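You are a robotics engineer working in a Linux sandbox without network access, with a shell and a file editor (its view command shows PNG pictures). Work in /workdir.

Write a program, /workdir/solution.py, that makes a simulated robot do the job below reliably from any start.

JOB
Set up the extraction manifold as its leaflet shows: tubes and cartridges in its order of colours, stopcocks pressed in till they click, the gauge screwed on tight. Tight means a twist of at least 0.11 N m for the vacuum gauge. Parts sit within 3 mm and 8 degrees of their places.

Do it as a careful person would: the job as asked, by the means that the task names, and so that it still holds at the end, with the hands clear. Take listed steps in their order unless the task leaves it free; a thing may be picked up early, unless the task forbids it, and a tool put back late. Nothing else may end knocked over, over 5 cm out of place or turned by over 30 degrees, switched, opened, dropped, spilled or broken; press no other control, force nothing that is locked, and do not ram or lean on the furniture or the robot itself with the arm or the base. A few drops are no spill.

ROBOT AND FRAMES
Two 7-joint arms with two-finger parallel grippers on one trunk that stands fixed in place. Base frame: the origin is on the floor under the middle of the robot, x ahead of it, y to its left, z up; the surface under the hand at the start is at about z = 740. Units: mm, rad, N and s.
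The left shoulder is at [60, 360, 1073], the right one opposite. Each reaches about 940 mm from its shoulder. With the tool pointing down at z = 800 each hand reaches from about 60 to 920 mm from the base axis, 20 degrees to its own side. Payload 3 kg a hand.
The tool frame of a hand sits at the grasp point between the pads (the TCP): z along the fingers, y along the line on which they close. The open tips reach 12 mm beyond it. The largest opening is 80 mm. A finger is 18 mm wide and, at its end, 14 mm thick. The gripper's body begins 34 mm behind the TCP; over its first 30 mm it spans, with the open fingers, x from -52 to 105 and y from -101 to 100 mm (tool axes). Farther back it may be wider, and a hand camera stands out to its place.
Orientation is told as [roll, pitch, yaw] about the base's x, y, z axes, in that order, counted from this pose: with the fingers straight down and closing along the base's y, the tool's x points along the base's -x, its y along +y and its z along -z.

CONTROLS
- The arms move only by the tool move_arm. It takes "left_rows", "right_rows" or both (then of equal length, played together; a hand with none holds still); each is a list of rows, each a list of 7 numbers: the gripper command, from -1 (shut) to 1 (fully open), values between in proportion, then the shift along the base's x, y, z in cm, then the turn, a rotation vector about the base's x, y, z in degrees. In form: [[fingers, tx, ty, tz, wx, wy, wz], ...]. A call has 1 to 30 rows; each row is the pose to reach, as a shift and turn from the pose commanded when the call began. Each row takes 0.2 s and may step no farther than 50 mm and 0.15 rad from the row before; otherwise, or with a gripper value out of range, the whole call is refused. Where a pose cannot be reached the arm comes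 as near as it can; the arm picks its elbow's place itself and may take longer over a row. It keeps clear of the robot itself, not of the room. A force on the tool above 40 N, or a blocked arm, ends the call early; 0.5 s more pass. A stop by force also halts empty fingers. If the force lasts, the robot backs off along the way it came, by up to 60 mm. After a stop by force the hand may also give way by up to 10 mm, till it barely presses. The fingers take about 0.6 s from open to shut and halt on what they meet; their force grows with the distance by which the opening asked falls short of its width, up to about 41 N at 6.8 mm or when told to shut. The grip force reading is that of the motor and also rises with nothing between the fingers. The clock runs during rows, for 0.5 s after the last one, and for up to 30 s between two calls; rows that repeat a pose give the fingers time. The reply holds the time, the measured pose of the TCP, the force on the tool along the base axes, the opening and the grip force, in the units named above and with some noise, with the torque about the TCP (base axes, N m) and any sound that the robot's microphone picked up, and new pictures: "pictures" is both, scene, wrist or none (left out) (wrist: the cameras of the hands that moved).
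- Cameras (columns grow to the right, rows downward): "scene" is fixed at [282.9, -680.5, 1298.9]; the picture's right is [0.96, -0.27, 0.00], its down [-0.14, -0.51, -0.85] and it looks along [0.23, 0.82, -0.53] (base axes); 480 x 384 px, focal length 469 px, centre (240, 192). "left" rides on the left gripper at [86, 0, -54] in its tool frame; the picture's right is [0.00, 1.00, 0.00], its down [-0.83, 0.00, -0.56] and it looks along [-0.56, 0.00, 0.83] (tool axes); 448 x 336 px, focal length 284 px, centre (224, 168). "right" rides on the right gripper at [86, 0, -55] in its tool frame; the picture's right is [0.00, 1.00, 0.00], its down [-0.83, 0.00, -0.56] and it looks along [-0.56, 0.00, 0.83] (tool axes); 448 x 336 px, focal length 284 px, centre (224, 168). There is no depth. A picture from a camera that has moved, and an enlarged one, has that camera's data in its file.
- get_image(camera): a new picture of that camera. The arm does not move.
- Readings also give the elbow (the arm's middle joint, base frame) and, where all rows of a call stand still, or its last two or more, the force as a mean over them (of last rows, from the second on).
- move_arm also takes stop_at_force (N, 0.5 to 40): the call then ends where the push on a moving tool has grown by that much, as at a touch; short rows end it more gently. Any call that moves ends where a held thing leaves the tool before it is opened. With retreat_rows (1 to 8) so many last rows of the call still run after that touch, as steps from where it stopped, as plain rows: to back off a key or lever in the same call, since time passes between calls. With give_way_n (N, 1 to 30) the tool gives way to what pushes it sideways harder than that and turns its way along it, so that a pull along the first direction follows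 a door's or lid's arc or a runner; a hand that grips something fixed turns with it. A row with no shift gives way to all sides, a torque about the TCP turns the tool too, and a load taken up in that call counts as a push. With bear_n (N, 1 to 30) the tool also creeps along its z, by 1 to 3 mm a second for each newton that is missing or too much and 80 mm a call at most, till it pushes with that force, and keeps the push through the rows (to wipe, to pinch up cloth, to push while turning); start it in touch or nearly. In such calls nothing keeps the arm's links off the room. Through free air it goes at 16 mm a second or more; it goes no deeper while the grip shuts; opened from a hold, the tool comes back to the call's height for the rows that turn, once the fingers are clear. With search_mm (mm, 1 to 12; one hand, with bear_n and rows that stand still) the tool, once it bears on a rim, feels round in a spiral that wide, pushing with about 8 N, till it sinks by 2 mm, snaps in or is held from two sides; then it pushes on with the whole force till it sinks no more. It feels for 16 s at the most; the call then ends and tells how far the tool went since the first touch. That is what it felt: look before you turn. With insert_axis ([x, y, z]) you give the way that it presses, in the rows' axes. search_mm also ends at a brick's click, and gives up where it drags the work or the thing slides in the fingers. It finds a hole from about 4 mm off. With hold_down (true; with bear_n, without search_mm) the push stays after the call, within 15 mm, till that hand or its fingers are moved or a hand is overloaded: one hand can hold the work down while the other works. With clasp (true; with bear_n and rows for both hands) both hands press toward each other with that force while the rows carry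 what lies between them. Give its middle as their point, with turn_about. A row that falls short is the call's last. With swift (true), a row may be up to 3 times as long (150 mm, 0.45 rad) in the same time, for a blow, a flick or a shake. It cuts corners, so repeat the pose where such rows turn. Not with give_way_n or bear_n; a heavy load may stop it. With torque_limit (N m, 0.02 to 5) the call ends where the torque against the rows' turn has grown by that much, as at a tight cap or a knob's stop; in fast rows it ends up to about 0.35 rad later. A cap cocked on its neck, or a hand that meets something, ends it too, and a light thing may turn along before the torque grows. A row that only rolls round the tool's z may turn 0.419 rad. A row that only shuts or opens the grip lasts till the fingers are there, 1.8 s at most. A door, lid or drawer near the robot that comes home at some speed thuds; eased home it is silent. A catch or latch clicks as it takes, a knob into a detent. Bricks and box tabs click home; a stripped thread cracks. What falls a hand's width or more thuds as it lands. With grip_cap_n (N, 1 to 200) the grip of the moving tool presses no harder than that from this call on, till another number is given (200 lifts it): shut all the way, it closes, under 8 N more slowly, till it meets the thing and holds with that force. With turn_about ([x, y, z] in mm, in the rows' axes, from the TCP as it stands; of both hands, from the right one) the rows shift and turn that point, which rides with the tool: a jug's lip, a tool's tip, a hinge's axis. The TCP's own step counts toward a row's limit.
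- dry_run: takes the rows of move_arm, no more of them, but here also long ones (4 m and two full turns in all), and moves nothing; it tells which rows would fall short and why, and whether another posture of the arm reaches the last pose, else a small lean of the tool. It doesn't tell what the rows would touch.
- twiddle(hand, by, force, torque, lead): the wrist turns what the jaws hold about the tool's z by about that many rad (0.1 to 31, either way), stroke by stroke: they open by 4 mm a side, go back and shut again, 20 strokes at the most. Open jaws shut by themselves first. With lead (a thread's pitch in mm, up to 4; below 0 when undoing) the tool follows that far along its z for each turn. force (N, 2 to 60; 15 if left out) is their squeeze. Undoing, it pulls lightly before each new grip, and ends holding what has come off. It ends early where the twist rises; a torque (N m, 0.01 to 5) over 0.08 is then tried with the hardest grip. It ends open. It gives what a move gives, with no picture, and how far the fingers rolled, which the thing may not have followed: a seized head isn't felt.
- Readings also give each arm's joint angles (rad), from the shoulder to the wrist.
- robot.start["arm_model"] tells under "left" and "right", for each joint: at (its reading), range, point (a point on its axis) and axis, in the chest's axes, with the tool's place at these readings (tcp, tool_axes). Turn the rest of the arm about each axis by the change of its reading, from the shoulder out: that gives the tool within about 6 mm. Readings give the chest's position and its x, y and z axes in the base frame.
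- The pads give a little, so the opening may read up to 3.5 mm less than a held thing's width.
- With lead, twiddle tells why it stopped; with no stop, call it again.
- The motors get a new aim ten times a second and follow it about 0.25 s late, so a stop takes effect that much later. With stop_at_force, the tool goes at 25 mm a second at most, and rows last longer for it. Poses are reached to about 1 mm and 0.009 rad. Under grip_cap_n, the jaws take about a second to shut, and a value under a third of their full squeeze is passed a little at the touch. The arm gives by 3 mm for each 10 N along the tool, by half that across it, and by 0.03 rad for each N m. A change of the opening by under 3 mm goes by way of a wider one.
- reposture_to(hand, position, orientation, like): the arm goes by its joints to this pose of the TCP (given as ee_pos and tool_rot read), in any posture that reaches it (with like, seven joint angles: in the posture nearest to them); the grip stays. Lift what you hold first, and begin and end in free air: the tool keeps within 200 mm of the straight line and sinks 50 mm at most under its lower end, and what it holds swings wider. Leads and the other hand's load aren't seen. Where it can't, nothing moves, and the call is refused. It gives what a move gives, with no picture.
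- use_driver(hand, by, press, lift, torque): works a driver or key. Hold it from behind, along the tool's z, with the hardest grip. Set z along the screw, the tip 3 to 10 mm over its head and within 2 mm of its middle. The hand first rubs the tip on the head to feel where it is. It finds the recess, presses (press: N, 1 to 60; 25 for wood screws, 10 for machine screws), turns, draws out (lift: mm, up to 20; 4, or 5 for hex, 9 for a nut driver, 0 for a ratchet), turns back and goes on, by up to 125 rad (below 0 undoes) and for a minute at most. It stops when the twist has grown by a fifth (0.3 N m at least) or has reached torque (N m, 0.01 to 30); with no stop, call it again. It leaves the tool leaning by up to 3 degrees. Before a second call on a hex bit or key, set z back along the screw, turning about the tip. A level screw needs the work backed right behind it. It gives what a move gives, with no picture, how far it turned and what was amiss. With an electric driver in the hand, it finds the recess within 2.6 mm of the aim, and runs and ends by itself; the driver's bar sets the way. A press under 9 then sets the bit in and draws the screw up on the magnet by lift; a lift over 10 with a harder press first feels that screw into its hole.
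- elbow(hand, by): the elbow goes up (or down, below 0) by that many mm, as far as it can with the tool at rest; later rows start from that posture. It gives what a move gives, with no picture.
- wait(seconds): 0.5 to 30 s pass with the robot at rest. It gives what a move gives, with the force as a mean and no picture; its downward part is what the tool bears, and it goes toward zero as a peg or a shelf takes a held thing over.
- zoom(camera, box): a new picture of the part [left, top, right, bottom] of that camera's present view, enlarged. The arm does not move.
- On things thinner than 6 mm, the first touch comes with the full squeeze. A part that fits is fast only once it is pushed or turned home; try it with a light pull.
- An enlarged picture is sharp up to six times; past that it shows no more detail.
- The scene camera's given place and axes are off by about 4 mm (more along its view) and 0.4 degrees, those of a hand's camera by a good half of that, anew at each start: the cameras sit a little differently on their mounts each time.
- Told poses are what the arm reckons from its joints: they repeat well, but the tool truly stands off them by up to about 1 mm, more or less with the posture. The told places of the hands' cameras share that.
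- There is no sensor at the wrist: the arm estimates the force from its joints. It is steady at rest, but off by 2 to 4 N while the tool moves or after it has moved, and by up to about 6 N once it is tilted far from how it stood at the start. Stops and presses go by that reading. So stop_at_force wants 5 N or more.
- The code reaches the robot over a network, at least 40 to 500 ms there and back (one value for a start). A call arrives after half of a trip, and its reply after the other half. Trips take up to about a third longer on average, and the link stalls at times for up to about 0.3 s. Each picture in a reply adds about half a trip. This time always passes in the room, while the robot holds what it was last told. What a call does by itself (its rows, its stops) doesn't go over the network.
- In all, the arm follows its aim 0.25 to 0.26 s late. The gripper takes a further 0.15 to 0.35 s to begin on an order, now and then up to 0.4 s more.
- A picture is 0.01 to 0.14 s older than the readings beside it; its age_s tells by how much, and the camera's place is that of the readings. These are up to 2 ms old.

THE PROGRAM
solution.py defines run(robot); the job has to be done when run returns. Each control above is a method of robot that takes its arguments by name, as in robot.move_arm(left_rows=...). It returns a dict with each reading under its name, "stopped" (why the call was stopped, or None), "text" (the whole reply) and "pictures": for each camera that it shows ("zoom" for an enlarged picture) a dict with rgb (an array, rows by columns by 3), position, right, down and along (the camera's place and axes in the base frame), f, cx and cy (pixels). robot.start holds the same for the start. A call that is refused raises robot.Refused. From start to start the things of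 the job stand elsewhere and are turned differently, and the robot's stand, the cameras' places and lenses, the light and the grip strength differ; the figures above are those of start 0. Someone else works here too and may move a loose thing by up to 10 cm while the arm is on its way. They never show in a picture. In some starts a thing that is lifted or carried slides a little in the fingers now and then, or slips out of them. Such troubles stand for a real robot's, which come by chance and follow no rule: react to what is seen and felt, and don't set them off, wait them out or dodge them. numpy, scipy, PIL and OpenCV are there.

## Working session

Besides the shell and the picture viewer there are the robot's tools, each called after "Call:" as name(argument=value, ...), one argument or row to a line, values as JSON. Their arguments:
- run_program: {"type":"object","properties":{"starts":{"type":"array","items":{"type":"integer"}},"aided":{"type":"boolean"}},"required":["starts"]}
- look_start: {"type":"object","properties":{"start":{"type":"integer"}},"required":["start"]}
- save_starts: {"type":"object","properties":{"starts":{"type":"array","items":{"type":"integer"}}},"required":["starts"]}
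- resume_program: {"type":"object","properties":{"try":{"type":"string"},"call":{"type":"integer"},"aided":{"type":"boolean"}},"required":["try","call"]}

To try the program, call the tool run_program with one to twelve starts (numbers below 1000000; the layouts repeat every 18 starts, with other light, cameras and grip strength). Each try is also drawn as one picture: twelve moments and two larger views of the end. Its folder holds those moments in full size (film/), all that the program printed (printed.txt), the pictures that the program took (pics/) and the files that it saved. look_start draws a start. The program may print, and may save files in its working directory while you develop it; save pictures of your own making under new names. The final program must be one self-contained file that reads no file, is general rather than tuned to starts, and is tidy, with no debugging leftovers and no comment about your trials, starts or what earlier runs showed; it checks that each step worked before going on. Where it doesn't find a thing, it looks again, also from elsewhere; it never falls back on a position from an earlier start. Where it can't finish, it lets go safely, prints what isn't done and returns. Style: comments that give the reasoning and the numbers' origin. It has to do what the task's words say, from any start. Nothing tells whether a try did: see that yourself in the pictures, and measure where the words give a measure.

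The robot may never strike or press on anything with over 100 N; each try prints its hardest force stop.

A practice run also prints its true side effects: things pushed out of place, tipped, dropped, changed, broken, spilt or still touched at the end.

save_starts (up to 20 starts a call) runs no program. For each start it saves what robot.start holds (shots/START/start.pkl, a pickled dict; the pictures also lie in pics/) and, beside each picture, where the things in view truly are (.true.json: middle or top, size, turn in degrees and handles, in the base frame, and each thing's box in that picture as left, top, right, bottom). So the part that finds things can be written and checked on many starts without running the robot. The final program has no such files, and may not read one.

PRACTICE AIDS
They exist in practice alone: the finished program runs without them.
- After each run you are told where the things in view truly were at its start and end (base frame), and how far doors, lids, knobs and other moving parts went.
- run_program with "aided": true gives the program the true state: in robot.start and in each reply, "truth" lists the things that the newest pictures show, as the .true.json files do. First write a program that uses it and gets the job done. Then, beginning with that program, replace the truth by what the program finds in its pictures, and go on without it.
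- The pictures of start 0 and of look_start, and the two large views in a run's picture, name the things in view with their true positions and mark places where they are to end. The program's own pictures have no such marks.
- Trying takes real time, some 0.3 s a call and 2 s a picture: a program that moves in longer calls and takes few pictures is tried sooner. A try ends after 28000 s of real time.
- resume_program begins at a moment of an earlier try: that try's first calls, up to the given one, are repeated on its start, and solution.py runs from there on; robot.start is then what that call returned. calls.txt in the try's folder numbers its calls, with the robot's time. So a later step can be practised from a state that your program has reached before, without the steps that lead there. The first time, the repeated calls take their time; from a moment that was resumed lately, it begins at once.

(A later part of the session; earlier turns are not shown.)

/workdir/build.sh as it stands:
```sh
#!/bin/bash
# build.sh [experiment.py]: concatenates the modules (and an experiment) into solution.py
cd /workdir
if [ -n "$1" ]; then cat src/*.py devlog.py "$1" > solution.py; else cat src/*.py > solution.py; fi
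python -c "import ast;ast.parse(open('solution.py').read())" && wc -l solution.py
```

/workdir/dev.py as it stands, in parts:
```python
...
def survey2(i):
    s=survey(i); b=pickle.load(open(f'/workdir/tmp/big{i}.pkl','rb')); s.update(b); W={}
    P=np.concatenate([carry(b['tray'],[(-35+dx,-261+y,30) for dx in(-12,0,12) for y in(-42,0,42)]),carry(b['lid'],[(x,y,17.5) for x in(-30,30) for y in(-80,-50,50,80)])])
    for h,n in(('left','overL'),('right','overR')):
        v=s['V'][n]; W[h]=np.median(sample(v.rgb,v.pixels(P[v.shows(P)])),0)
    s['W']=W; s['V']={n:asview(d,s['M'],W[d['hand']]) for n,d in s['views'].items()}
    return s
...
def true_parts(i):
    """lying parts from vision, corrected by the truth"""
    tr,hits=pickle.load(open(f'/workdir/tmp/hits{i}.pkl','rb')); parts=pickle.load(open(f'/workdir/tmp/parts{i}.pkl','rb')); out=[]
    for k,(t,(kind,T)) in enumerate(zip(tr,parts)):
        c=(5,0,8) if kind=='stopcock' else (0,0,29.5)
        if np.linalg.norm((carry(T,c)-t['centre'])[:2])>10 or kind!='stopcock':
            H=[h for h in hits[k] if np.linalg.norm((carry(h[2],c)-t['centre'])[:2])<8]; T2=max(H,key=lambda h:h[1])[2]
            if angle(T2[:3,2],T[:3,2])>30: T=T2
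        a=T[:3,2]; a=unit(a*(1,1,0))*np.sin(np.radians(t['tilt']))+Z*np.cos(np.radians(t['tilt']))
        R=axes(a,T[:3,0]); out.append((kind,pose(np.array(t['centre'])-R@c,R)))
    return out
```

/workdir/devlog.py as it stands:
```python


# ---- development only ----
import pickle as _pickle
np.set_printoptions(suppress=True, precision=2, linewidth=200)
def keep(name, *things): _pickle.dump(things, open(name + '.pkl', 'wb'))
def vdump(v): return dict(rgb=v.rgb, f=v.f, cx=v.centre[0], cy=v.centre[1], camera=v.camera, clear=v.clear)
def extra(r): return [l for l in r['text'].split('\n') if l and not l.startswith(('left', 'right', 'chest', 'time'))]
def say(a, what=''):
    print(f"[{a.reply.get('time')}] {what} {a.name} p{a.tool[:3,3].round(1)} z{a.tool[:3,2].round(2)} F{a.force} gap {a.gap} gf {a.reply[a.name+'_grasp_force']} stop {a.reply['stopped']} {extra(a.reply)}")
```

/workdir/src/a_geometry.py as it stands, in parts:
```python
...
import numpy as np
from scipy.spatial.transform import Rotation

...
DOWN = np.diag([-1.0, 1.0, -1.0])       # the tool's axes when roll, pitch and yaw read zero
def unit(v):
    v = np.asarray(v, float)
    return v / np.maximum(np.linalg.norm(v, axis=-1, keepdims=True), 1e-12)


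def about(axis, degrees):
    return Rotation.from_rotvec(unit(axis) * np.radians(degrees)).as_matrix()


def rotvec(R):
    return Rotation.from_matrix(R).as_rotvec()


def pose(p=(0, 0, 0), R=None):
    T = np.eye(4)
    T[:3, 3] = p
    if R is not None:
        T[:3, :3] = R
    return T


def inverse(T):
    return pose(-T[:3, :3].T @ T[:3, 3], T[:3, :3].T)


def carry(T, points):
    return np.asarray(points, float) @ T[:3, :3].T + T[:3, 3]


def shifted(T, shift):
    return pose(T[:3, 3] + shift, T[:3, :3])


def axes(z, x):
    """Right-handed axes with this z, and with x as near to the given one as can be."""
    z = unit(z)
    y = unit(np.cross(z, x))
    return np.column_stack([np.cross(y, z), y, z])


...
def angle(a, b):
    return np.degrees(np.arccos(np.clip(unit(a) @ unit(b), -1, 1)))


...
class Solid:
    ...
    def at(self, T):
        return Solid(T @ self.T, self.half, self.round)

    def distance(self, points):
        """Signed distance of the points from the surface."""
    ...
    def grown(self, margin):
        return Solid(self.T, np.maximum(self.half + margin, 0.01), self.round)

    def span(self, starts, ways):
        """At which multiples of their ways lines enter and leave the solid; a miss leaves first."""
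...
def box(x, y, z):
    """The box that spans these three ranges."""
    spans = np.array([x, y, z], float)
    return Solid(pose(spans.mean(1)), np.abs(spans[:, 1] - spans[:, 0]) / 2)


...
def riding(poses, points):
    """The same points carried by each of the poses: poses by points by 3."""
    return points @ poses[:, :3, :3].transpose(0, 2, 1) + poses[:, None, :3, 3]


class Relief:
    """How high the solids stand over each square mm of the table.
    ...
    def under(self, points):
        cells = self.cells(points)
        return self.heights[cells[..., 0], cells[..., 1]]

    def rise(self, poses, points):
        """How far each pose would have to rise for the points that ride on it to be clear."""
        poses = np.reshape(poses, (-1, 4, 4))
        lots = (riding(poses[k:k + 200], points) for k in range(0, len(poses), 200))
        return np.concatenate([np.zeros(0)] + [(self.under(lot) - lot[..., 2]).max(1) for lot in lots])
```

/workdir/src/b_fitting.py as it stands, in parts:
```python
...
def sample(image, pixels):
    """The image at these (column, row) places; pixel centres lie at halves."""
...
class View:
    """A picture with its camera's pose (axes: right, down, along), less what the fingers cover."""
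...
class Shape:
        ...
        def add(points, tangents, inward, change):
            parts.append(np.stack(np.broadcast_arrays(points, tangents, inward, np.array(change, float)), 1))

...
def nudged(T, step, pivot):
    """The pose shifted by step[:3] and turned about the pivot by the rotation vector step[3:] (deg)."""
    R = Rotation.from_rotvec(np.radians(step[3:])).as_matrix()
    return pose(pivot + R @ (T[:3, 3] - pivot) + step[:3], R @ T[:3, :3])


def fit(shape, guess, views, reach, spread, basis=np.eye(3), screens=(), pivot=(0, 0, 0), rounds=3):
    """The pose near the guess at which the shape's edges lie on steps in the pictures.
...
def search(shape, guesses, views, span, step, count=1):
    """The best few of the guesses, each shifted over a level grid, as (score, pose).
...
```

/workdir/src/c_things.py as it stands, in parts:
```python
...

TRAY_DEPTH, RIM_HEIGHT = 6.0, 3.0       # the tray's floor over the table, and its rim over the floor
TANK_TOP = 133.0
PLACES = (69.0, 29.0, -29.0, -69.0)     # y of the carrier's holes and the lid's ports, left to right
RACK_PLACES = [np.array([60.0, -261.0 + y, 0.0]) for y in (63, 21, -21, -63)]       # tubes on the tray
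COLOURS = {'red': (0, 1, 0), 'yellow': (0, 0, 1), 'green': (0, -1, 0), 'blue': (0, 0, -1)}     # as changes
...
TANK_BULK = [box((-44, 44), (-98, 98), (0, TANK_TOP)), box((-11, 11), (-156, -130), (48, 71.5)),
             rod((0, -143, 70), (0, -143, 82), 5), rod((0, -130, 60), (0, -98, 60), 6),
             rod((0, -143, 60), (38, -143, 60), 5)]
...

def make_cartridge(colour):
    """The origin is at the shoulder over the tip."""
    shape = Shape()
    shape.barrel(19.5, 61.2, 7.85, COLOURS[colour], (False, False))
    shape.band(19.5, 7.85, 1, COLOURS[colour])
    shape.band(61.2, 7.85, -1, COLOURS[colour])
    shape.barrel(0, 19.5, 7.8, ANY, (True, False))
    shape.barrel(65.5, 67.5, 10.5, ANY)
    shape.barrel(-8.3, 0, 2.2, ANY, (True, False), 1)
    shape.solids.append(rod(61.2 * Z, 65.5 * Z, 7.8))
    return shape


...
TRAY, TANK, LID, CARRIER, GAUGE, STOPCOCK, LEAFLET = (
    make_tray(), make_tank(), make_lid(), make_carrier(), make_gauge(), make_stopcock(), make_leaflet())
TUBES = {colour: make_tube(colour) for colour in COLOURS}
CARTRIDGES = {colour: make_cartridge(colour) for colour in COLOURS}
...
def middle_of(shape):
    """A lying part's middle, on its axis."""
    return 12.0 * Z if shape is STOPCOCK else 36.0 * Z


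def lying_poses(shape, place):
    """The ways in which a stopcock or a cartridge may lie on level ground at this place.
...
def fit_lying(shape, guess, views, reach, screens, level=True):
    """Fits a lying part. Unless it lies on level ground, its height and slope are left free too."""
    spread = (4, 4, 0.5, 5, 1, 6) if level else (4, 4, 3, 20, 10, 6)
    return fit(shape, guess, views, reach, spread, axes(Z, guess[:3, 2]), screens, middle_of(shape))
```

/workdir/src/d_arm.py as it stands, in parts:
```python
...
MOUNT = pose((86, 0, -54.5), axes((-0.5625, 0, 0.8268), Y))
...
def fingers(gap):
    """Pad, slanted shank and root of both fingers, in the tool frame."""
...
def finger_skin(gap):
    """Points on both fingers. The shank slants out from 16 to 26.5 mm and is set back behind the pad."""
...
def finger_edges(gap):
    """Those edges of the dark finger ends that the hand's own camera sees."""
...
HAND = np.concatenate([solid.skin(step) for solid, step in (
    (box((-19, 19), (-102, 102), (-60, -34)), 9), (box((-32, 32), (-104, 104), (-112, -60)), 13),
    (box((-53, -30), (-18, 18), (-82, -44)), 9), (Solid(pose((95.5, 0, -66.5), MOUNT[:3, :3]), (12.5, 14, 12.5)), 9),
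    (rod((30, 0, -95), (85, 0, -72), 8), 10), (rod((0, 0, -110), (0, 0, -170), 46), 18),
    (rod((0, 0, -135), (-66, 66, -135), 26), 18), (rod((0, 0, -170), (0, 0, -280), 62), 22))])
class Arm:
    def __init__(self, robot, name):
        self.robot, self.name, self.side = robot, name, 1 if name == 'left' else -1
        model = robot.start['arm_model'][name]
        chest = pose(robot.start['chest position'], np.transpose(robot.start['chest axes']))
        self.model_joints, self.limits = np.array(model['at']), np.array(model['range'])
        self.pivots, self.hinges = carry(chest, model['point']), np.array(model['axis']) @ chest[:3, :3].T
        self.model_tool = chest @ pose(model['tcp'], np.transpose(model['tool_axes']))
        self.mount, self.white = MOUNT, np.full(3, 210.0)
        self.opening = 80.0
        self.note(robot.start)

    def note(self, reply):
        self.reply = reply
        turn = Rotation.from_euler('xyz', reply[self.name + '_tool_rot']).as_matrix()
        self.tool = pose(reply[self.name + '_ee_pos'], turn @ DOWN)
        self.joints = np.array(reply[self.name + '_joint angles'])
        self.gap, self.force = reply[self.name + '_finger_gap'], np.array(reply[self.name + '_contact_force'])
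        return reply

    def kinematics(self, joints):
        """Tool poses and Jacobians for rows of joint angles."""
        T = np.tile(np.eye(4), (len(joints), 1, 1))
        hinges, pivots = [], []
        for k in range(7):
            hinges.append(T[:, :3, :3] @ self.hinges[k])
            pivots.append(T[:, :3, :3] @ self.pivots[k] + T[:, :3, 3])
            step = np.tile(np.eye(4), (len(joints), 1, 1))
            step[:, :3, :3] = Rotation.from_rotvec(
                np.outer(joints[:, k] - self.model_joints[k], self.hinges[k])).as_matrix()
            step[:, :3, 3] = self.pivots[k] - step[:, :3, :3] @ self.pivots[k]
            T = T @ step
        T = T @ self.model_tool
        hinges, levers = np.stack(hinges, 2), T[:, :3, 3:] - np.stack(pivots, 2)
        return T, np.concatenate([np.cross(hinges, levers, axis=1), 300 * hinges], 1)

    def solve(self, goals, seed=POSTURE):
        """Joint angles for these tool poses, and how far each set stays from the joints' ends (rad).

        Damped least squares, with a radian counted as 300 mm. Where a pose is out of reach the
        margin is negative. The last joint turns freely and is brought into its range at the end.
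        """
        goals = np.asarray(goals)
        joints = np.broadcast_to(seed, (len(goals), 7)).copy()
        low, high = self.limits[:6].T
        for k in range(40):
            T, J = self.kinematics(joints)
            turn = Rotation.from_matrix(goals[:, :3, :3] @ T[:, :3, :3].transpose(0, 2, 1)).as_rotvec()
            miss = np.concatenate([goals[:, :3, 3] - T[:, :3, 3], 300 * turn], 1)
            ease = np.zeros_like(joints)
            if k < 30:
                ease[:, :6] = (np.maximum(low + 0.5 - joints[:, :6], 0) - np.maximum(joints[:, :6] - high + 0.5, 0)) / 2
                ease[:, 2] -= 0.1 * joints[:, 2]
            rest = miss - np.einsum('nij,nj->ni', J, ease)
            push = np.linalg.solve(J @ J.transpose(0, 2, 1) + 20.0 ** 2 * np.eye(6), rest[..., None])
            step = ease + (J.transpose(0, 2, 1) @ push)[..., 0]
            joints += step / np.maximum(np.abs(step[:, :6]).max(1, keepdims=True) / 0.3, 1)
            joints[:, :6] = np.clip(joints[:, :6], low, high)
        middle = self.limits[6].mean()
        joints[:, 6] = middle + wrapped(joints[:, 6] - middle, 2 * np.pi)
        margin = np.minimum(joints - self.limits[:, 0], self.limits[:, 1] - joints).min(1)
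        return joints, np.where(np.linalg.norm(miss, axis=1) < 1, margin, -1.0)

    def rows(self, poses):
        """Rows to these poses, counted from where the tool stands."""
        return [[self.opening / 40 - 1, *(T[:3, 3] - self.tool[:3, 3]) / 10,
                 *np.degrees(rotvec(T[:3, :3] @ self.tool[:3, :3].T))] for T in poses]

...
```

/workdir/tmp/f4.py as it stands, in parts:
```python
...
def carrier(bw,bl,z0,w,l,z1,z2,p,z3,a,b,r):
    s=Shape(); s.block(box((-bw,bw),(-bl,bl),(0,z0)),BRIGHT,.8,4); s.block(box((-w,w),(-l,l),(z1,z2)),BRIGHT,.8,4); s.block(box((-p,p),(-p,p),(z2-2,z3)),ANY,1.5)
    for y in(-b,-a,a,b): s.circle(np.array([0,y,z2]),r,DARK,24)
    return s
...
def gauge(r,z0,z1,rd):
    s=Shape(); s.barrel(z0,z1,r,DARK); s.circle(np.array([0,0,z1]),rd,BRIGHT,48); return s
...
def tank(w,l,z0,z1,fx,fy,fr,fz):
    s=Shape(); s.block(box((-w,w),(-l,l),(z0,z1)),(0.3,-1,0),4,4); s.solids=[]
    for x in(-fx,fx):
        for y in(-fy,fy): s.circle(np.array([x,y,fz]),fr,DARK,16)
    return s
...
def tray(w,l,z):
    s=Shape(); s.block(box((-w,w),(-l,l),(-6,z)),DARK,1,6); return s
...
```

```bash
cd /workdir
python - <<'E'
s=open('src/d_arm.py').read()
i=s.index('    def rows(self')
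s=s[:i]+'''    def forearm(self, joints):
        """Points along the underside of the forearm, which is 65 mm in radius, for rows of joint angles."""
        pivots = self.kinematics(joints)[2]
        shares = np.linspace(0, 1, 8)[:, None, None]
        middle = pivots[:, None, None, :, 5] * (1 - shares) + pivots[:, None, None, :, 3] * shares
        return (middle + 65 * unit([-Z, X - Z, -X - Z, Y - Z, -Y - Z, X, Y, -X, -Y])).reshape(len(joints), -1, 3)

    def rows(self, poses):
        """Rows to these poses, counted from where the tool stands."""
        return [[self.opening / 40 - 1, *(T[:3, 3] - self.tool[:3, 3]) / 10,
                 *np.degrees(rotvec(T[:3, :3] @ self.tool[:3, :3].T))] for T in poses]

    def move(self, *goals, step=45.0, opening=None, hold=0, **options):
        """Straight moves through the goals. Returns why the arm was stopped, or None."""
        if opening is not None:
            self.opening = float(min(opening, 80))
        poses, last = [], self.tool
        for goal in goals:
            shift, turn = goal[:3, 3] - last[:3, 3], rotvec(goal[:3, :3] @ last[:3, :3].T)
            count = int(max(np.linalg.norm(shift) / step, np.linalg.norm(turn) / 0.135)) + 1
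            poses += [nudged(last, np.r_[shift, np.degrees(turn)] * k / count, last[:3, 3])
                      for k in range(1, count + 1)]
            last = goal
        poses += [last] * hold
        # 23 rows turn by less than half a turn, which keeps the rotation vectors unambiguous.
        for k in range(0, len(poses), 23):
            self.note(self.robot.move_arm(**{self.name + '_rows': self.rows(poses[k:k + 23])}, **options))
            if self.reply['stopped']:
                return self.reply['stopped']
        return None

    def swing(self, goal, joints):
        """Goes by the joints, in free air."""
        turn = Rotation.from_matrix(goal[:3, :3] @ DOWN).as_euler('xyz')
        self.note(self.robot.reposture_to(hand=self.name, position=goal[:3, 3].tolist(), orientation=turn.tolist(),
                                          like=joints.tolist()))

    def off(self, goal):
        """How far the tool is from a pose, in mm; a degree counts as 2 mm."""
        turn = np.degrees(np.linalg.norm(rotvec(goal[:3, :3] @ self.tool[:3, :3].T)))
        return max(np.linalg.norm(goal[:3, 3] - self.tool[:3, 3]), 2 * turn)

    def calibrate(self, pictures):
        """Finds how the camera truly sits on its mount from where it shows the open fingers."""
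        views = [View(picture, MOUNT, np.full(3, np.percentile(picture['rgb'], 95))) for picture in pictures]
        T, _ = fit(finger_edges(self.gap), pose(), views, 7, (3, 3, 3, 0.25, 0.25, 0.25), pivot=MOUNT[:3, 3], rounds=4)
        self.mount = inverse(T) @ MOUNT

    def view(self, picture):
        return View(picture, self.tool @ self.mount, self.white, [s.at(self.tool) for s in fingers(self.gap)])

    def look(self, points=None):
        """A picture from this hand, enlarged to the points if there are any."""
        if points is None:
            return self.view(self.robot.get_image(camera=self.name)['pictures'][self.name])
        size = np.array(self.lens['rgb'].shape[1::-1], float)
        pixels = self.view(self.lens).pixels(points)
        half = size / 2 * np.clip((np.ptp(pixels, axis=0) / size).max(), 1 / 6, 1)      # sharp up to six times
        middle = np.clip((pixels.max(0) + pixels.min(0)) / 2, half, size - half)
        zoom = self.robot.zoom(camera=self.name, box=np.r_[middle - half, middle + half].tolist())
        return self.view(zoom['pictures']['zoom'])
'''
s=s.replace("""        hinges, levers = np.stack(hinges, 2), T[:, :3, 3:] - np.stack(pivots, 2)
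        return T, np.concatenate([np.cross(hinges, levers, axis=1), 300 * hinges], 1)""","""        hinges, pivots = np.stack(hinges, 2), np.stack(pivots, 2)
        return T, np.concatenate([np.cross(hinges, T[:, :3, 3:] - pivots, axis=1), 300 * hinges], 1), pivots""")
s=s.replace('"""Tool poses and Jacobians for rows of joint angles."""','"""Tool poses, Jacobians and the joints\' places for rows of joint angles."""')
s=s.replace("T, J = self.kinematics(joints)","T, J, _ = self.kinematics(joints)")
s=s.replace("""        self.opening = 80.0
        self.note(robot.start)""","""        self.lens = robot.get_image(camera=name)['pictures'][name]
        self.opening = 80.0
        self.load, self.grip = None, None       # what the hand holds, and that thing's pose in the tool frame
        self.note(robot.start)""")
open('src/d_arm.py','w').write(s)
s=open('src/c_things.py').read()
s=s.replace("TRAY_DEPTH, RIM_HEIGHT = 6.0","TABLE = 740.0                           # as told\nTRAY_DEPTH, RIM_HEIGHT = 6.0")
open('src/c_things.py','w').write(s)
E
cat > src/e_bench.py <<'E'


# --------------------------------------------------------------------------------------------------
# What stands on the bench, and how a hand gets to it
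# --------------------------------------------------------------------------------------------------

class Trouble(Exception):
    """A step did not go as planned."""


class Thing:
    def __init__(self, kind, shape, colour=None):
        self.kind, self.shape, self.colour = kind, shape, colour
        self.name = f'{colour} {kind}' if colour else kind
        self.T = None                   # its pose, as long as that is known
        self.placed = False
        self.bulk = TANK_BULK if shape is TANK else shape.solids
        self.skin = np.concatenate([solid.skin(2.5 if self.small else 8) for solid in self.bulk])

    @property
    def small(self):
        return self.kind in ('stopcock', 'cartridge', 'tube')

    @property
    def upright(self):
        return angle(self.T[:3, 2], Z) < 25

    def solids(self):
        return [] if self.T is None else [solid.at(self.T) for solid in self.bulk]


class Bench:
    def __init__(self):
        self.tray, self.leaflet = Thing('tray', TRAY), Thing('leaflet', LEAFLET)
        self.tank, self.carrier = Thing('tank', TANK), Thing('carrier', CARRIER)
        self.lid, self.gauge = Thing('lid', LID), Thing('gauge', GAUGE)
        self.tubes = [Thing('tube', TUBES[colour], colour) for colour in COLOURS]
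        self.stopcocks = [Thing('stopcock', STOPCOCK) for _ in PLACES]
        self.cartridges = [Thing('cartridge', CARTRIDGES[colour], colour) for colour in COLOURS]
        self.parts = [self.carrier, *self.tubes, self.lid, *self.stopcocks, *self.cartridges, self.gauge]

    def floors(self):
        """The tray's floor and rim."""
        return self.tray.solids()[:5]

    def obstacles(self, but=()):
        things = [thing for thing in (self.leaflet, self.tank, *self.parts) if thing not in but]
        return self.tray.solids()[5:] + [solid for thing in things for solid in thing.solids()]

    def relief(self, margin, but=(), floor_margin=None):
        low = margin if floor_margin is None else floor_margin
        return Relief([solid.grown(margin) for solid in self.obstacles(but)]
                      + [solid.grown(low) for solid in self.floors()], TABLE + low)

    def ground(self, point):
        """The height of the table or the tray under a point, and how far the tray's rim is from it."""
        floor = self.floors()[0]
        beyond = (np.abs(carry(inverse(floor.T), point)) - floor.half)[:2].max()
        return TABLE + (TRAY_DEPTH if beyond < 0 else 0), abs(beyond + 2.5)


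class Grasps:
    """Ways to take a thing: tool poses, the thing's pose in the tool once the pads have squared it up,
    the widths that the fingers must pass and that they shut on, and a cost for each way."""

    def __init__(self, tools, grips, widths, shut, costs):
        self.tools, self.grips, self.widths, self.shut, self.costs = (
            tools, grips, *np.broadcast_arrays(widths, shut, costs))

    def __len__(self):
        return len(self.tools)

    def __getitem__(self, which):
        return Grasps(self.tools[which], self.grips[which], self.widths[which], self.shut[which], self.costs[which])


def poses(places, turns):
    T = np.tile(np.eye(4), (len(turns), 1, 1))
    T[:, :3, 3], T[:, :3, :3] = places, turns
    return T


def turned(order, *degrees):
    return Rotation.from_euler(order, np.column_stack(degrees), degrees=True).as_matrix()


def top_grasps(thing, point, width, yaws, leans=(0,)):
    """Grasps from above at a point of the thing. At yaw 0 the fingers close along its y."""
    yaw, lean = np.transpose(list(itertools.product(yaws, leans)))
    local = poses(point, turned('ZY', yaw, lean) @ DOWN)
    return Grasps(thing.T @ local, np.linalg.inv(local), width, width, np.abs(lean) / 10)


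# For the parts that may lie on their side: the barrel's radius, the stretch of it that the pads may
# hold, and where along it they should be for the part to be stood up.
BARRELS = {'stopcock': (7.0, (0, 25), (18, 23)), 'cartridge': (7.8, (0, 65), (44, 54)), 'tube': (8.0, (0, 100), (70, 90))}
PAD = box((-9.5, 9.5), (-99, 99), (-6, 12.7))           # all that lies between the pads, with 0.5 mm to spare
FINGER = box((-9.5, 9.5), (-99, 99), (-34, 12.7))


def side_grasps(thing, to_stand, random, count):
    """Random grasps on a lying part: fit to stand it up with, or else just to shift it with.

    A grasp is skewed about the upright, rolled about the part, and leans toward the part's top. In
    a skewed one the part swings square to the pads as they shut, unless they meet its two ends.
    """
    radius, stretch, stations = BARRELS[thing.kind]

    def draw(low, high, plain=0.0):
        return random.uniform(low, high, count) * (random.random(count) >= plain)

    if to_stand:
        skew, lean, station, aside = draw(-16, 16, 0.6), draw(-4, 48), draw(*stations), 0 * draw(0, 0)
    else:
        skew, lean, station, aside = draw(-90, 90, 0.1), draw(-48, 48, 0.2), draw(*stretch), draw(-8, 8, 0.5)
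    roll, depth, flip = draw(-18, 18, 0.5), 5.5 - draw(0, 3, 0.6), 180 * random.integers(2, size=count)
    axis = thing.T[:3, 2]
    across = unit(np.cross(Z, axis))
    lying = np.column_stack([axis, across, np.cross(axis, across)])
    # The pad is 18 by 17.7 mm with its middle 3.35 mm past the TCP. Its lowest corner goes `depth` under the axis.
    height = 9 * np.abs(np.sin(np.radians(lean))) + 8.85 * np.cos(np.radians(lean)) - depth

    def tools(skews, asides):
        rolled = lying @ turned('ZX', skews, roll)
        turns = rolled @ turned('YZ', lean, flip) @ DOWN
        middle = station[:, None] * axis + asides[:, None] * rolled[..., 1] + height[:, None] * rolled[..., 2]
        return poses(thing.T[:3, 3] + middle - 3.35 * turns[..., 2], turns)

    taken, grips = tools(skew, aside), np.linalg.inv(tools(0 * skew, 0 * aside)) @ thing.T
    skin = riding(np.linalg.inv(taken) @ thing.T, thing.skin)
    enter, leave = FINGER.span(skin, -taken[:, None, 2, :3] * (1, 0, 1))
    widths = 2 * np.where((enter < leave) & (leave > 0), np.abs(skin[..., 1]), 0).max(1)
    ticks = np.arange(stretch[0] + 0.5, stretch[1])[:, None] * Z
    held = (PAD.distance(riding(grips, ticks)) < -0.5).sum(1)           # mm of the barrel between the pads
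    costs = np.abs(roll) / 10 + (5.5 - depth) / 2 + np.abs(aside) / 6 + np.maximum(13 - held, 0) / 3
    if to_stand:
        squared = riding(grips, thing.skin)
        plain = ~((PAD.distance(squared) < 0) & (np.abs(squared[..., 1]) > radius + 0.3)).any(1)
        # The more it leans, the less the hand must tilt later; with the camera over the tip, that shows well.
        costs += np.abs(skew) / 6 + np.abs(lean - 40) / 20 + 1.5 * (grips[:, 0, 2] > 0)
        return Grasps(taken, grips, widths, 2 * radius, costs)[plain & (held >= 7)]
    costs += np.abs(skew) / 25 + np.abs(lean) / 40 + np.abs(station - np.mean(stretch)) / 15
    return Grasps(taken, grips, widths, 2 * radius, costs)[held >= 7]


def fingers_free(relief, tools, gaps):
    free, gaps = np.zeros(len(tools), bool), np.ceil(gaps)
    for gap in np.unique(gaps):
        free[gaps == gap] = relief.rise(tools[gaps == gap], finger_skin(gap)) < 0
    return free


SLACKS = (5.0, 3.0, 1.5)        # mm to spare on either side of a finger; the arm misses a pose by 1 mm


def roomy(bench, grasps, but):
    """Those grasps for which the hand has room, with the opening that the room allows as their width."""
    grasps = grasps[bench.relief(SLACKS[-1], but, 0.8).rise(grasps.tools, finger_skin(16)[::7]) < 0]
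    grasps = grasps[bench.relief(4, but).rise(grasps.tools, HAND) < 0]
    slacks = np.zeros(len(grasps))
    for slack in SLACKS:
        left = np.flatnonzero((slacks == 0) & (grasps.widths + 2 * slack <= 80))
        relief = bench.relief(slack, but, 0.8)
        for share in (1, 0.66, 0.33, 0):            # all along the fingers' way as they shut
            gaps = share * (grasps.widths[left] + 2 * slack) + (1 - share) * grasps.shut[left]
            left = left[fingers_free(relief, grasps.tools[left], gaps)]
        slacks[left] = slack
    grasps, slacks = grasps[slacks > 0], slacks[slacks > 0]
    grasps = Grasps(grasps.tools, grasps.grips, grasps.widths + 2 * slacks, grasps.shut, grasps.costs + 7.5 / slacks)
    return grasps[np.argsort(grasps.costs)]


def strain(arm, tools, relief):
    """A cost for each tool pose: none where the joints are far from their ends, infinite where the arm
    cannot take it, or not 40 mm above it, or not without its forearm coming near something."""
    if not len(tools):
        return np.zeros(0)
    joints, margin = arm.solve(tools)
    margin = np.minimum(margin, arm.solve(pose(40 * Z) @ tools, joints)[1])
    forearm = arm.forearm(joints)
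    free = (relief.under(forearm) < forearm[..., 2] - 15).all(1)
    return np.where(free & (margin > 0.06), 10 * np.maximum(0.4 - margin, 0), np.inf)


def route(arm, goal, relief, points, floor=0.0):
    """Tool poses that lead up, across and down to the goal, no higher than the relief demands.

    The tool turns as it would if the joints went straight to their goal, so that none runs into
    its end. Returns None if the arm cannot follow.
    """
    end = arm.solve([goal])[0][0]
    way = goal[:3, 3] - arm.tool[:3, 3]
    count = 4 * int(max(np.linalg.norm(way) / 44, np.abs(end - arm.joints)[[0, 4, 5, 6]].sum() / 0.2) + 1)
    shares = np.linspace(0, 1, count + 1)[:, None]
    joints = arm.joints + shares * (end - arm.joints)
    path = poses(arm.tool[:3, 3] + shares * way, arm.kinematics(joints)[0][:, :3, :3])
    if arm.off(pose(arm.tool[:3, 3], goal[:3, :3])) < 60:
        turn = rotvec(goal[:3, :3] @ arm.tool[:3, :3].T)
        path[:, :3, :3] = Rotation.from_rotvec(shares * turn).as_matrix() @ arm.tool[:3, :3]
    path[0], path[-1] = arm.tool, goal
    heights = np.maximum(path[:, 2, 3] + np.maximum(relief.rise(path, points), 0), floor)
    needed = np.where(relief.rise(path, points) > 0, heights, 0)
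    heights = np.maximum(heights, maximum_filter1d(needed, 9))           # every fourth pose is a row
    path[:, 2, 3] = np.minimum(np.maximum.accumulate(heights), np.maximum.accumulate(heights[::-1])[::-1])
    return [*path[::4], goal] if (arm.solve(path[4::4], joints[4::4])[1] > 0.01).all() else None
E
sed -i 's/^from scipy.spatial.transform import Rotation/from scipy.ndimage import maximum_filter1d\nfrom scipy.spatial.transform import Rotation/' src/a_geometry.py
cat >> dev.py <<'E'
class FakeRobot:
    def __init__(s,start): s.start=start
    def get_image(s,camera): return s.start
def fake(i):
    """bench and arms for layout i, from the survey and the truth"""
    s=survey2(i); b=Bench(); K=pose(s['kit']); r=FakeRobot(s['start'])
    b.tray.T=K; b.tank.T=K.copy(); b.leaflet.T=s['leaflet']; b.lid.T=s['lid']; b.carrier.T=s['carrier']; b.gauge.T=s['gauge']
    sc=iter(b.stopcocks)
    for kind,T in true_parts(i):
        (next(sc) if kind=='stopcock' else [c for c in b.cartridges if c.colour==kind][0]).T=T
    for t,p in zip(b.tubes,RACK_PLACES): t.T=K@pose(p)
    return b,[Arm(r,h) for h in('left','right')],s
E
cat > tmp/g2.py <<'E'
import sys; sys.path.insert(0,'/workdir')
from dev import *
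for i in map(int,sys.argv[1:]):
    b,A,s=fake(i); K=b.tray.T; rnd=np.random.default_rng(0); t0=time.time(); o=[]
    b.carrier.T=None; b.lid.T=K@pose(128*Z)
    for t in b.tubes: t.T=None
    P=b.stopcocks+b.cartridges
    for p in P:
        def best(to_stand,but,n):
            g=roomy(b,side_grasps(p,to_stand,rnd,n),but)[:100]
            c=np.array([g.costs+strain(a,g.tools,b.relief(0,but)) for a in A]).min(0) if len(g) else np.zeros(0)
            return f"{c.min():.1f}/{np.isfinite(c).sum()}" if np.isfinite(c).any() else None
        r=best(True,P,1500)
        if r: o.insert(0,p.kind[0]+r); continue
        q=(carry(p.T,middle_of(p.shape))-K[:3,3])[:2].round()
        r=best(False,P,6000)
        o.append(f"\n   {p.name} {q} shift {r}"+('' if r and float(r.split('/')[0])<7 else f" without tank {best(False,P+[b.tank,b.lid],6000)}"))
    print(i,f'{time.time()-t0:.0f}s',*o,flush=True)
E
export OMP_NUM_THREADS=1; (python tmp/g2.py 0 1 2 3 4 5 6 7 8 > tmp/g1a.txt 2>&1 & python tmp/g2.py 9 10 11 12 13 14 15 16 17 > tmp/g1b.txt 2>&1; wait); cat tmp/g1a.txt tmp/g1b.txt
```

```text
0 15s c3.5/100 s3.9/16 s5.0/25 s3.8/11 
   stopcock [-231. -295.] shift 3.9/100 
   red cartridge [  97. -288.] shift 10.4/1 without tank 9.0/3 
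   yellow cartridge [  26. -298.] shift 9.3/1 without tank None 
   blue cartridge [  71. -153.] shift 4.7/22
1 11s c7.2/16 c8.4/1 c1.8/100 s2.8/100 
   stopcock [-219.  -36.] shift 3.7/93 
   stopcock [ 149. -257.] shift 2.1/100 
   stopcock [-129.   10.] shift 2.3/85 
   blue cartridge [ -46. -355.] shift 4.3/100
2 12s c1.9/100 s4.4/64 s2.4/100 s5.4/86 
   stopcock [ 71. -37.] shift None without tank 1.5/100 
   red cartridge [-68.  13.] shift 6.7/9 
   green cartridge [-82. 108.] shift 2.2/98 
   blue cartridge [  74. -113.] shift 4.9/3
3 8s c1.8/100 c2.2/90 c4.5/72 c10.0/1 s7.0/26 s2.4/100 
   stopcock [-222.  -81.] shift 3.9/94 
   stopcock [ 133. -348.] shift 4.8/100
4 11s c2.0/100 c7.0/13 c3.0/19 s2.1/82 
   stopcock [-221. -332.] shift 3.2/99 
   stopcock [ -95. -121.] shift 4.2/100 
   stopcock [ -65. -283.] shift 5.1/44 
   red cartridge [  25. -252.] shift 9.8/1 without tank 9.0/1
5 9s c4.5/88 c4.6/97 c4.5/100 c2.4/100 s4.2/100 s2.0/100 
   stopcock [-94.  -2.] shift 5.6/26 
   stopcock [  30. -182.] shift 7.7/4 without tank 3.6/100
6 10s c5.9/8 c2.0/100 c6.3/100 c2.3/100 s9.0/10 
   stopcock [ -38. -372.] shift 4.9/100 
   stopcock [ 85. -46.] shift None without tank 1.6/100 
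   stopcock [  91. -299.] shift 5.4/79
7 9s c4.1/100 c1.9/100 c1.8/100 c2.5/8 s5.3/4 s1.9/100 
   stopcock [ 104. -304.] shift 5.2/41 
   stopcock [-194. -281.] shift 2.6/100
8 14s c2.2/100 c7.2/3 s1.9/100 
   stopcock [  81. -108.] shift 5.1/9 
   stopcock [  90. -272.] shift 2.6/68 
   stopcock [ 127. -278.] shift 4.4/79 
   green cartridge [94. 42.] shift None without tank 1.6/100 
   blue cartridge [ 137. -248.] shift 1.6/83
9 11s c3.4/37 c1.9/100 c1.9/100 s1.8/100 s2.7/90 
   stopcock [  30. -261.] shift 5.2/37 
   stopcock [-168. -378.] shift 4.2/84 
   blue cartridge [-79. -12.] shift 2.7/83
10 12s c1.9/100 c2.0/89 c1.9/100 s1.9/100 s4.2/65 s1.9/100 
   stopcock [-75.  90.] shift 2.6/30 
   yellow cartridge [79. -8.] shift None without tank 1.5/100
11 8s c1.8/100 c5.6/19 c3.0/100 c2.8/100 s2.0/100 s2.0/100 
   stopcock [-99. -55.] shift 4.4/98 
   stopcock [-228.  -64.] shift 2.8/99
12 13s c1.9/100 c1.9/100 c1.9/100 s2.3/100 
   stopcock [ 75. -79.] shift None without tank 1.5/100 
   stopcock [ -85. -377.] shift 4.2/94 
   stopcock [-218. -341.] shift 5.0/100 
   red cartridge [  16. -152.] shift None without tank 1.6/100
13 9s c1.8/100 c2.2/100 c1.8/100 c1.9/100 s2.1/100 s3.3/54 s2.9/100 
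   stopcock [  92. -127.] shift None without tank 1.9/49
14 9s c5.6/6 c7.4/20 c2.0/100 c1.8/100 s2.0/100 s8.7/2 
   stopcock [-61.  25.] shift None without tank 1.5/100 
   stopcock [-223. -142.] shift 2.1/98
15 6s c2.0/100 c1.8/100 c1.9/100 c1.8/100 s7.2/2 s2.0/100 s1.8/98 s4.5/22
16 8s c5.0/77 c1.9/100 c7.0/100 c1.8/100 s5.7/16 s4.5/4 
   stopcock [  26. -199.] shift None without tank 3.4/100 
   stopcock [-153. -373.] shift 5.0/95
17 10s c1.9/100 c1.9/100 c1.9/100 s5.3/23 s1.8/100 s1.9/85 
   stopcock [-137.  -18.] shift 4.1/92 
   green cartridge [70. 10.] shift None without tank 1.8/100
```

```bash
cd /workdir && cat > src/f_hands.py <<'E'


# --------------------------------------------------------------------------------------------------
# Single acts: going somewhere, measuring a thing, picking it up, letting it go
# --------------------------------------------------------------------------------------------------

LEVEL = (5, 5, 0.3, 0.1, 0.1, 3)        # how a thing that stands on known ground may be off


def around(point, reach):
    return point + reach * np.array(list(itertools.product((-1, 1), (-1, 1), (0,))))


class Hands:
    def __init__(self, robot):
        self.bench, self.random = Bench(), np.random.default_rng(0)
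        self.arms = self.left, self.right = Arm(robot, 'left'), Arm(robot, 'right')
        self.parked = set()

    def travel(self, arm, goal, opening=None, floor=0.0):
        """Takes the tool to a pose, from above and with 12 mm to spare on the way."""
        for other in self.arms:
            if other is not arm and other not in self.parked:
                self.park(other)
        self.parked.discard(arm)
        self.go(arm, goal, opening, floor)

    def park(self, arm):
        self.go(arm, pose((330, 560 * arm.side, 1120), DOWN))
        self.parked.add(arm)

    def go(self, arm, goal, opening=None, floor=0.0):
        points = [HAND, finger_skin(arm.gap), finger_skin(opening or arm.gap)]
        points = np.concatenate(points + ([carry(arm.grip, arm.load.skin)] if arm.load else []))
        relief = self.bench.relief(12, [arm.load])
        path = route(arm, goal, relief, points, floor)
        stopped = arm.move(*path, opening=opening) if path else None
        if not stopped and arm.off(goal) > 8:
            # The joints take another way, high enough for it to stray: the leaflet reaches to z = 1005.
            high = pose((*goal[:2, 3], max(goal[2, 3], 1130)), goal[:3, :3])
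            stopped = arm.move(pose((*arm.tool[:2, 3], max(arm.tool[2, 3], 1130)), arm.tool[:3, :3]))
            if not stopped:
                arm.swing(high, arm.solve([high])[0][0])
                stopped = arm.move(goal, opening=opening)
        if stopped or arm.off(goal) > 8:
            raise Trouble(f'the {arm.name} hand did not get where it was going: {stopped}')

    def measure(self, thing, views, span=8.0):
        """Fits a thing anew near where it was. Returns whether it is there."""
        screens = self.bench.obstacles([thing])
        guess, shape = thing.T, thing.shape
        if thing.upright:
            turns = (0,) if thing.kind in ('tube', 'gauge', 'cartridge') else (-6, -3, 0, 3, 6)
            guess = search(shape, [guess @ pose(R=about(Z, turn)) for turn in turns], views, span, 2)[0][1]
            T, share = fit(shape, guess, views, 4, LEVEL, screens=screens)
        else:
            middle = carry(guess, middle_of(shape))
            guesses = [nudged(guess, np.r_[0, 0, 0, 0, 0, turn], middle) for turn in (-12, -6, 0, 6, 12)]
            T, share = fit_lying(shape, search(shape, guesses, views, span, 1.5)[0][1], views, 3, screens,
                                 self.bench.ground(middle)[1] > 45)
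        print('   measured', thing.name, round(share, 2), (T - thing.T)[:3, 3].round(1), np.degrees(rotvec(T[:3, :3] @ thing.T[:3, :3].T)).round(1))
        if share > 0.25:
            thing.T = T
        return share > 0.25

    def measure_grip(self, arm, view=None):
        """Fits the held thing in the hand, where it lies square between the pads but may have slid."""
        thing, guess = arm.load, arm.tool @ arm.grip
        view = view or arm.look(np.concatenate([carry(guess, thing.skin) + 5 * way for way in (X, Y, Z, -X, -Y, -Z)]))
        basis = axes(guess[:3, 2], np.cross(arm.tool[:3, 1], guess[:3, 2]))
        spread = (2, 0.4, 2, 0.7, 5, 15 if thing.kind == 'stopcock' else 0.7)
        T, share = fit(thing.shape, guess, [view], 4, spread, basis, pivot=carry(inverse(arm.grip), 3.35 * Z), rounds=4)
        print('   in hand', thing.name, round(share, 2), (basis.T @ (T - guess)[:3, 3]).round(1), np.degrees(basis.T @ rotvec(T[:3, :3] @ guess[:3, :3].T)).round(1))
        if share > 0.25:
            arm.grip = inverse(arm.tool) @ T
        return share > 0.25

    def choose(self, thing, grasps, places, arms, gap=None):
        """The best arm, grasp and place to put the thing, as (cost, arm, grasp, place), or None."""
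        bench = self.bench
        grasps = roomy(bench, grasps, [thing])[:60]
        bare, near, wide = bench.relief(0, [thing]), bench.relief(1.5, [thing]), bench.relief(4, [thing])
        best = None
        for arm in arms:
            costs = grasps.costs + strain(arm, grasps.tools, bare)
            if len(arms) == 1:          # the hand is over the thing already, and should not turn far
                costs += [arm.off(pose(arm.tool[:3, 3], tool[:3, :3])) / 30 for tool in grasps.tools]
            for k in np.argsort(costs)[:12]:
                if costs[k] >= (best[0] if best else np.inf):
                    break
                extra, place = self.best_place(arm, grasps.grips[k], grasps.shut[k] + 5, places, (bare, near, wide))
                if costs[k] + extra < (best[0] if best else np.inf):
                    best = (costs[k] + extra, arm, grasps[k:k + 1], place)
        return best

    def best_place(self, arm, grip, gap, places, reliefs):
        """The cost of the easiest of these places for a thing so held, and that place."""
        if places is None:
            return 0.0, None
        bare, near, wide = reliefs
        tools = places @ inverse(grip)
        free = np.flatnonzero((wide.rise(tools, HAND) < 0) & (near.rise(tools, finger_skin(gap)) < 0))
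        costs = strain(arm, tools[free], bare)
        return (costs.min(), places[free[costs.argmin()]]) if len(free) else (np.inf, None)

    def pick(self, thing, offer, places=None, squeeze=200):
        """Picks a thing up by one of the grasps that `offer` gives. Returns the arm and the place for it."""
        plan = self.choose(thing, offer(), places, self.arms)
        if not plan:
            raise Trouble(f'no hand has room to take the {thing.name}')
        _, arm, grasp, _ = plan
        self.travel(arm, shifted(grasp.tools[0], (60 if thing.small else 90) * Z), grasp.widths[0])
        middle = carry(thing.T, thing.skin).mean(0)
        if not self.measure(thing, [arm.look(around(middle, np.ptp(thing.skin, axis=0).max() / 2 + 12))]):
            thing.T = None
            raise Trouble(f'the {thing.name} is not where it was')
        plan = self.choose(thing, offer(), places, [arm])
        if not plan:
            raise Trouble(f'the {arm.name} hand has no room to take the {thing.name}')
        _, _, grasp, place = plan
        tool = grasp.tools[0]
        print('   grasp', arm.name, round(plan[0], 1), tool[:3, 2].round(2), grasp.widths.round(1), grasp.grips[0][:3, 2].round(2), grasp.grips[0][:3, 3].round(1))
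        self.travel(arm, shifted(tool, 40 * Z), grasp.widths[0])
        if arm.move(shifted(tool, 22 * Z), step=12) or arm.move(tool, stop_at_force=9):
            raise Trouble(f'the fingers met something on their way down to the {thing.name}')
        arm.move(tool, opening=0, hold=3, grip_cap_n=squeeze)
        say(arm, 'shut')
        if arm.gap < 3:
            raise Trouble(f'the fingers missed the {thing.name}')
        arm.load, arm.grip = thing, grasp.grips[0]
        if arm.move(shifted(arm.tool, 30 * Z), step=12):
            raise Trouble(f'the {thing.name} did not come up')
        return arm, place

    def let_go(self, arm, room=5.0):
        if arm.load:
            arm.load.T = arm.tool @ arm.grip
        arm.load = None
        arm.move(arm.tool, opening=arm.gap + 2 * room, hold=3)
E
python - <<'E'
import pickle,numpy as np
b=pickle.load(open('/workdir/tmp/big2.pkl','rb')); print({k:np.round(b[k],3).tolist() for k in('leaflet','gauge')})
E
cat > x7.py <<'E'
def tr(robot,*names):
    r=robot.get_image(camera='scene')
    print('   truth',[(t['name'][:9],t['centre'],t['yaw'],t['tilt']) for t in r['truth'] if any(n in t['name'] for n in names)])
def setup(robot):
    H=Hands(robot); b=H.bench; L,Rr=H.arms
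    b.tray.T=pose((550,108,746)); b.tank.T=pose((540,108,746))
    b.leaflet.T=pose((550+150,108,740)); b.gauge.T=pose((335,186,740))
    for a in H.arms:
        a.note(L.reply)
        a.move(shifted(a.tool,40*Z),opening=80,hold=2); a.calibrate([robot.get_image(camera=a.name)['pictures'][a.name]]); print((a.mount-MOUNT)[:3,3])
    return H,b,L,Rr
def locate(H,arm,thing,p):
    H.travel(arm,pose(np.r_[p,746+230],axes(-Z,Y))@inverse(MOUNT),80)
    v=arm.look(around(np.r_[p,750],55)); g=H.bench.ground(np.r_[p,750])[0]
    hits=search(thing.shape,lying_poses(thing.shape,np.r_[p,g]),[v],14,2)
    thing.T=hits[0][1]; H.measure(thing,[v])
def run(robot):
    H,b,L,Rr=setup(robot)
    H.travel(L,pose((540,200,1150),axes(-Z,Y))@inverse(MOUNT),80); v=L.look()
    b.lid.T=pose((513,347,746),about(Z,-9))
    L.white=Rr.white=np.median(sample(v.rgb,v.pixels(carry(b.lid.T,[(x,y,17.5) for x in(-30,30) for y in(-80,-50,50,80)]))),0); print(L.white)
    v=L.look(); H.measure(b.lid,[v]); H.measure(b.tank,[v])
    H.travel(L,pose((540,108,1050),axes(-Z,Y))@inverse(MOUNT),80); H.measure(b.tank,[L.look()])
    seat=b.tank.T@pose(128*Z)
    arm,place=H.pick(b.lid,lambda:top_grasps(b.lid,(0,0,34),14,(0,180)),np.array([seat,seat@pose(R=about(Z,180))])+pose(20*Z)-np.eye(4))
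    place=shifted(place,-20*Z)
    H.travel(arm,shifted(place,25*Z)@inverse(arm.grip)); H.measure_grip(arm)
    arm.move(shifted(place,12*Z)@inverse(arm.grip),step=10); say(arm,'over')
    arm.move(shifted(place,-5*Z)@inverse(arm.grip),stop_at_force=10); say(arm,'lid down'); print((arm.tool@arm.grip-place)[:3,3])
    H.let_go(arm); arm.move(shifted(arm.tool,80*Z)); b.lid.T=place; H.measure(b.lid,[arm.look()]); tr(robot,'lid','tank')
    s=b.stopcocks[0]; locate(H,L,s,(319,15))
    ports=np.array([b.lid.T@pose((0,y,17.5),about(Z,a)) for y in(69,-69) for a in range(0,360,15)])
    arm,place=H.pick(s,lambda:side_grasps(s,True,np.random.default_rng(1),1500),ports)
    arm.move(shifted(arm.tool,40*Z)); H.measure_grip(arm)
    H.travel(arm,shifted(place,20*Z)@inverse(arm.grip)); say(arm,'hover'); print(place[:3,3]); H.measure_grip(arm); arm.look()
    arm.move(shifted(place,11*Z)@inverse(arm.grip),step=8); say(arm,'over')
    for z in (8,6,4,3,2,1,0,-1):
        st=arm.move(shifted(place,z*Z)@inverse(arm.grip),hold=2,stop_at_force=12); say(arm,f'z{z}'); print('      at',(arm.tool@arm.grip-place)[:3,3])
        if st: break
    arm.look(around(place[:3,3]+10*Z,25)); tr(robot,'stopc')
E
./build.sh x7.py
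```

```text
{'leaflet': [[1.0, 0.03, 0.0, 693.71], [-0.03, 1.0, 0.003, 107.851], [-0.0, -0.003, 1.0, 740.738], [0.0, 0.0, 0.0, 1.0]], 'gauge': [[1.0, 0.002, 0.001, 338.352], [-0.002, 1.0, 0.002, 185.585], [-0.001, -0.002, 1.0, 743.899], [0.0, 0.0, 0.0, 1.0]]}
1201 solution.py
```

Call:
resume_program(
  try="012_start2",
  call=77,
  aided=true,
)

```text
start 2: the program ran to its end; ended at 197 s after 53 calls; force stops 0; side effects: spe cock0 is still touched; picture: runs/013_start2/film.png
truly, at the start (base frame, mm): tube carrier middle [460.0, 338.0, 802.0], turned -90.0 degrees; manifold lid middle [585.0, 338.0, 767.0], turned -90.0 degrees; collection tube middle [610.0, -174.0, 796.0], turned -90.0 degrees; extraction cartridge middle [479.0, 115.0, 755.0], turned 156.0 degrees; collection tube middle [610.0, -90.0, 796.0], turned -90.0 degrees; extraction cartridge middle [356.0, -124.0, 757.0], turned -152.0 degrees; collection tube middle [610.0, -216.0, 796.0], turned -90.0 degrees; extraction cartridge middle [462.0, 217.0, 755.0], turned 84.0 degrees; collection tube middle [610.0, -132.0, 796.0], turned -90.0 degrees; extraction cartridge middle [626.0, 1.0, 755.0], turned -22.0 degrees; stopcock middle [319.0, 15.0, 746.0], turned 24.0 degrees; stopcock middle [627.0, 73.0, 752.0], turned -125.0 degrees; stopcock middle [443.0, -293.0, 746.0], turned -169.0 degrees; stopcock middle [364.0, -204.0, 752.0], turned -11.0 degrees; vacuum gauge middle [335.0, 186.0, 756.0], turned 13.0 degrees; manifold tank middle [550.0, 79.0, 812.0], turned -90.0 degrees
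truly, at the end (base frame, mm): tube carrier middle [540.0, 108.0, 813.0], turned -90.0 degrees; manifold lid middle [541.0, 107.0, 893.0], turned -90.0 degrees; collection tube middle [540.0, 178.0, 811.0], turned -90.0 degrees; extraction cartridge middle [474.0, 116.0, 755.0], turned 160.0 degrees; collection tube middle [540.0, 138.0, 811.0], turned -90.0 degrees; extraction cartridge middle [359.0, -122.0, 756.0], turned -150.0 degrees; collection tube middle [540.0, 80.0, 811.0], turned -90.0 degrees; extraction cartridge middle [459.0, 221.0, 755.0], turned 82.0 degrees; extraction cartridge middle [629.0, 0.0, 755.0], turned -22.0 degrees; stopcock middle [546.0, 176.0, 899.0], turned 89.0 degrees; stopcock middle [627.0, 73.0, 752.0], turned -125.0 degrees; stopcock middle [443.0, -293.0, 746.0], turned -169.0 degrees; stopcock middle [364.0, -204.0, 752.0], turned -11.0 degrees; vacuum gauge middle [335.0, 186.0, 756.0], turned 13.0 degrees; manifold tank middle [540.0, 79.0, 812.0], turned -90.0 degrees; manifold kit tray middle [505.0, 100.0, 758.0], turned -90.0 degrees
4 -1. ] gap 13.9 gf 31.4 stop stopped in row 1 (left hand): the force on the tool changed by as much as was asked; the commanded pose now lies on the row's line, as far along as the tool got ["stopped in row 1 (left hand): the force on the tool changed by as much as was asked; the commanded pose now lies on the row's line, as far along as the tool got"]
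[ 0.77 -0.23  0.96]
   measured lid 0.82 [ 0.8 -0.3  0.8] [-0.  -0.1 -0. ]
   truth [('manifold ', [541.0, 107.0, 893.0], -90.0, 0), ('manifold ', [540.0, 79.0, 812.0], -90.0, 0)]
   measured stopcock 0.48 [-0.6 -0.6  2.3] [-2.5  4.9  4.7]
   measured stopcock 0.48 [-1.   0.4 -1. ] [ 0.7 -3.8  0.1]
   grasp left 3.5 [-0.28  0.6  -0.75] [20.] [-0.73 -0.   -0.68] [ 8.6  0.  21. ]
[177.4] shut left p[319.2   1.7 758.9] z[-0.27  0.6  -0.75] F[-2.4 -1.1  1.1] gap 12.3 gf 30.7 stop None []
   in hand stopcock 0.57 [ 2.2  0.2 -0.2] [-0.1 -2.2  2.4]
[186.1] hover left p[538.3 187.4 932. ] z[ 0.18 -0.68 -0.71] F[-3.5 -1.7 -1.7] gap 12.2 gf 31.0 stop None []
[541.45 176.71 890.81]
   in hand stopcock 0.37 [-0.2 -0.1  0.1] [ 0.   0.3 -0.7]
[187.2] over left p[538.5 187.3 923. ] z[ 0.2  -0.68 -0.7 ] F[-3.   0.3  0.1] gap 12.2 gf 31.7 stop None []
[188.4] z8 left p[538.2 187.  919.6] z[ 0.2  -0.68 -0.7 ] F[-2.4  2.1 -1.5] gap 12.2 gf 30.8 stop None []
      at [-0.12 -0.21  7.78]
[189.6] z6 left p[538.1 187.  917.8] z[ 0.2  -0.68 -0.71] F[-1.1 -0.1 -1.5] gap 12.2 gf 30.3 stop None []
      at [-0.1   0.    5.89]
[190.7] z4 left p[538.5 187.1 916.1] z[ 0.19 -0.68 -0.7 ] F[-1.3 -0.1 -0.6] gap 12.3 gf 31.3 stop None []
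      at [ 0.13 -0.12  4.28]
[191.9] z3 left p[538.4 187.1 914.9] z[ 0.19 -0.68 -0.7 ] F[-1.2  0.7 -1.3] gap 12.3 gf 31.0 stop None []
      at [ 0.03 -0.12  3.08]
[193.0] z2 left p[538.3 187.1 913.5] z[ 0.2  -0.68 -0.7 ] F[-2.6  0.6 -1.2] gap 12.3 gf 31.6 stop None []
      at [ 0.14 -0.06  1.68]
[194.2] z1 left p[538.4 187.  912.6] z[ 0.19 -0.68 -0.71] F[-1.7 -0.7 -0.2] gap 12.2 gf 30.6 stop None []
      at [ 0.06 -0.04  0.69]
[195.3] z0 left p[538.  187.6 911.7] z[ 0.2  -0.68 -0.7 ] F[-1.8  0.8 -2.2] gap 12.2 gf 30.7 stop None ['heard: snap']
      at [-0.19  0.39 -0.1 ]
[196.5] z-1 left p[538.1 187.6 911.7] z[ 0.2  -0.68 -0.71] F[-6.   2.9  0.2] gap 12.2 gf 31.3 stop None []
      at [-0.17  0.49 -0.16]
   truth [('stopcock', [546.0, 176.0, 899.0], 89.0, 3), ('stopcock', [627.0, 73.0, 752.0], -125.0, 90), ('stopcock', [443.0, -293.0, 746.0], -169.0, 90), ('stopcock', [364.0, -204.0, 752.0], -11.0, 90)]
```

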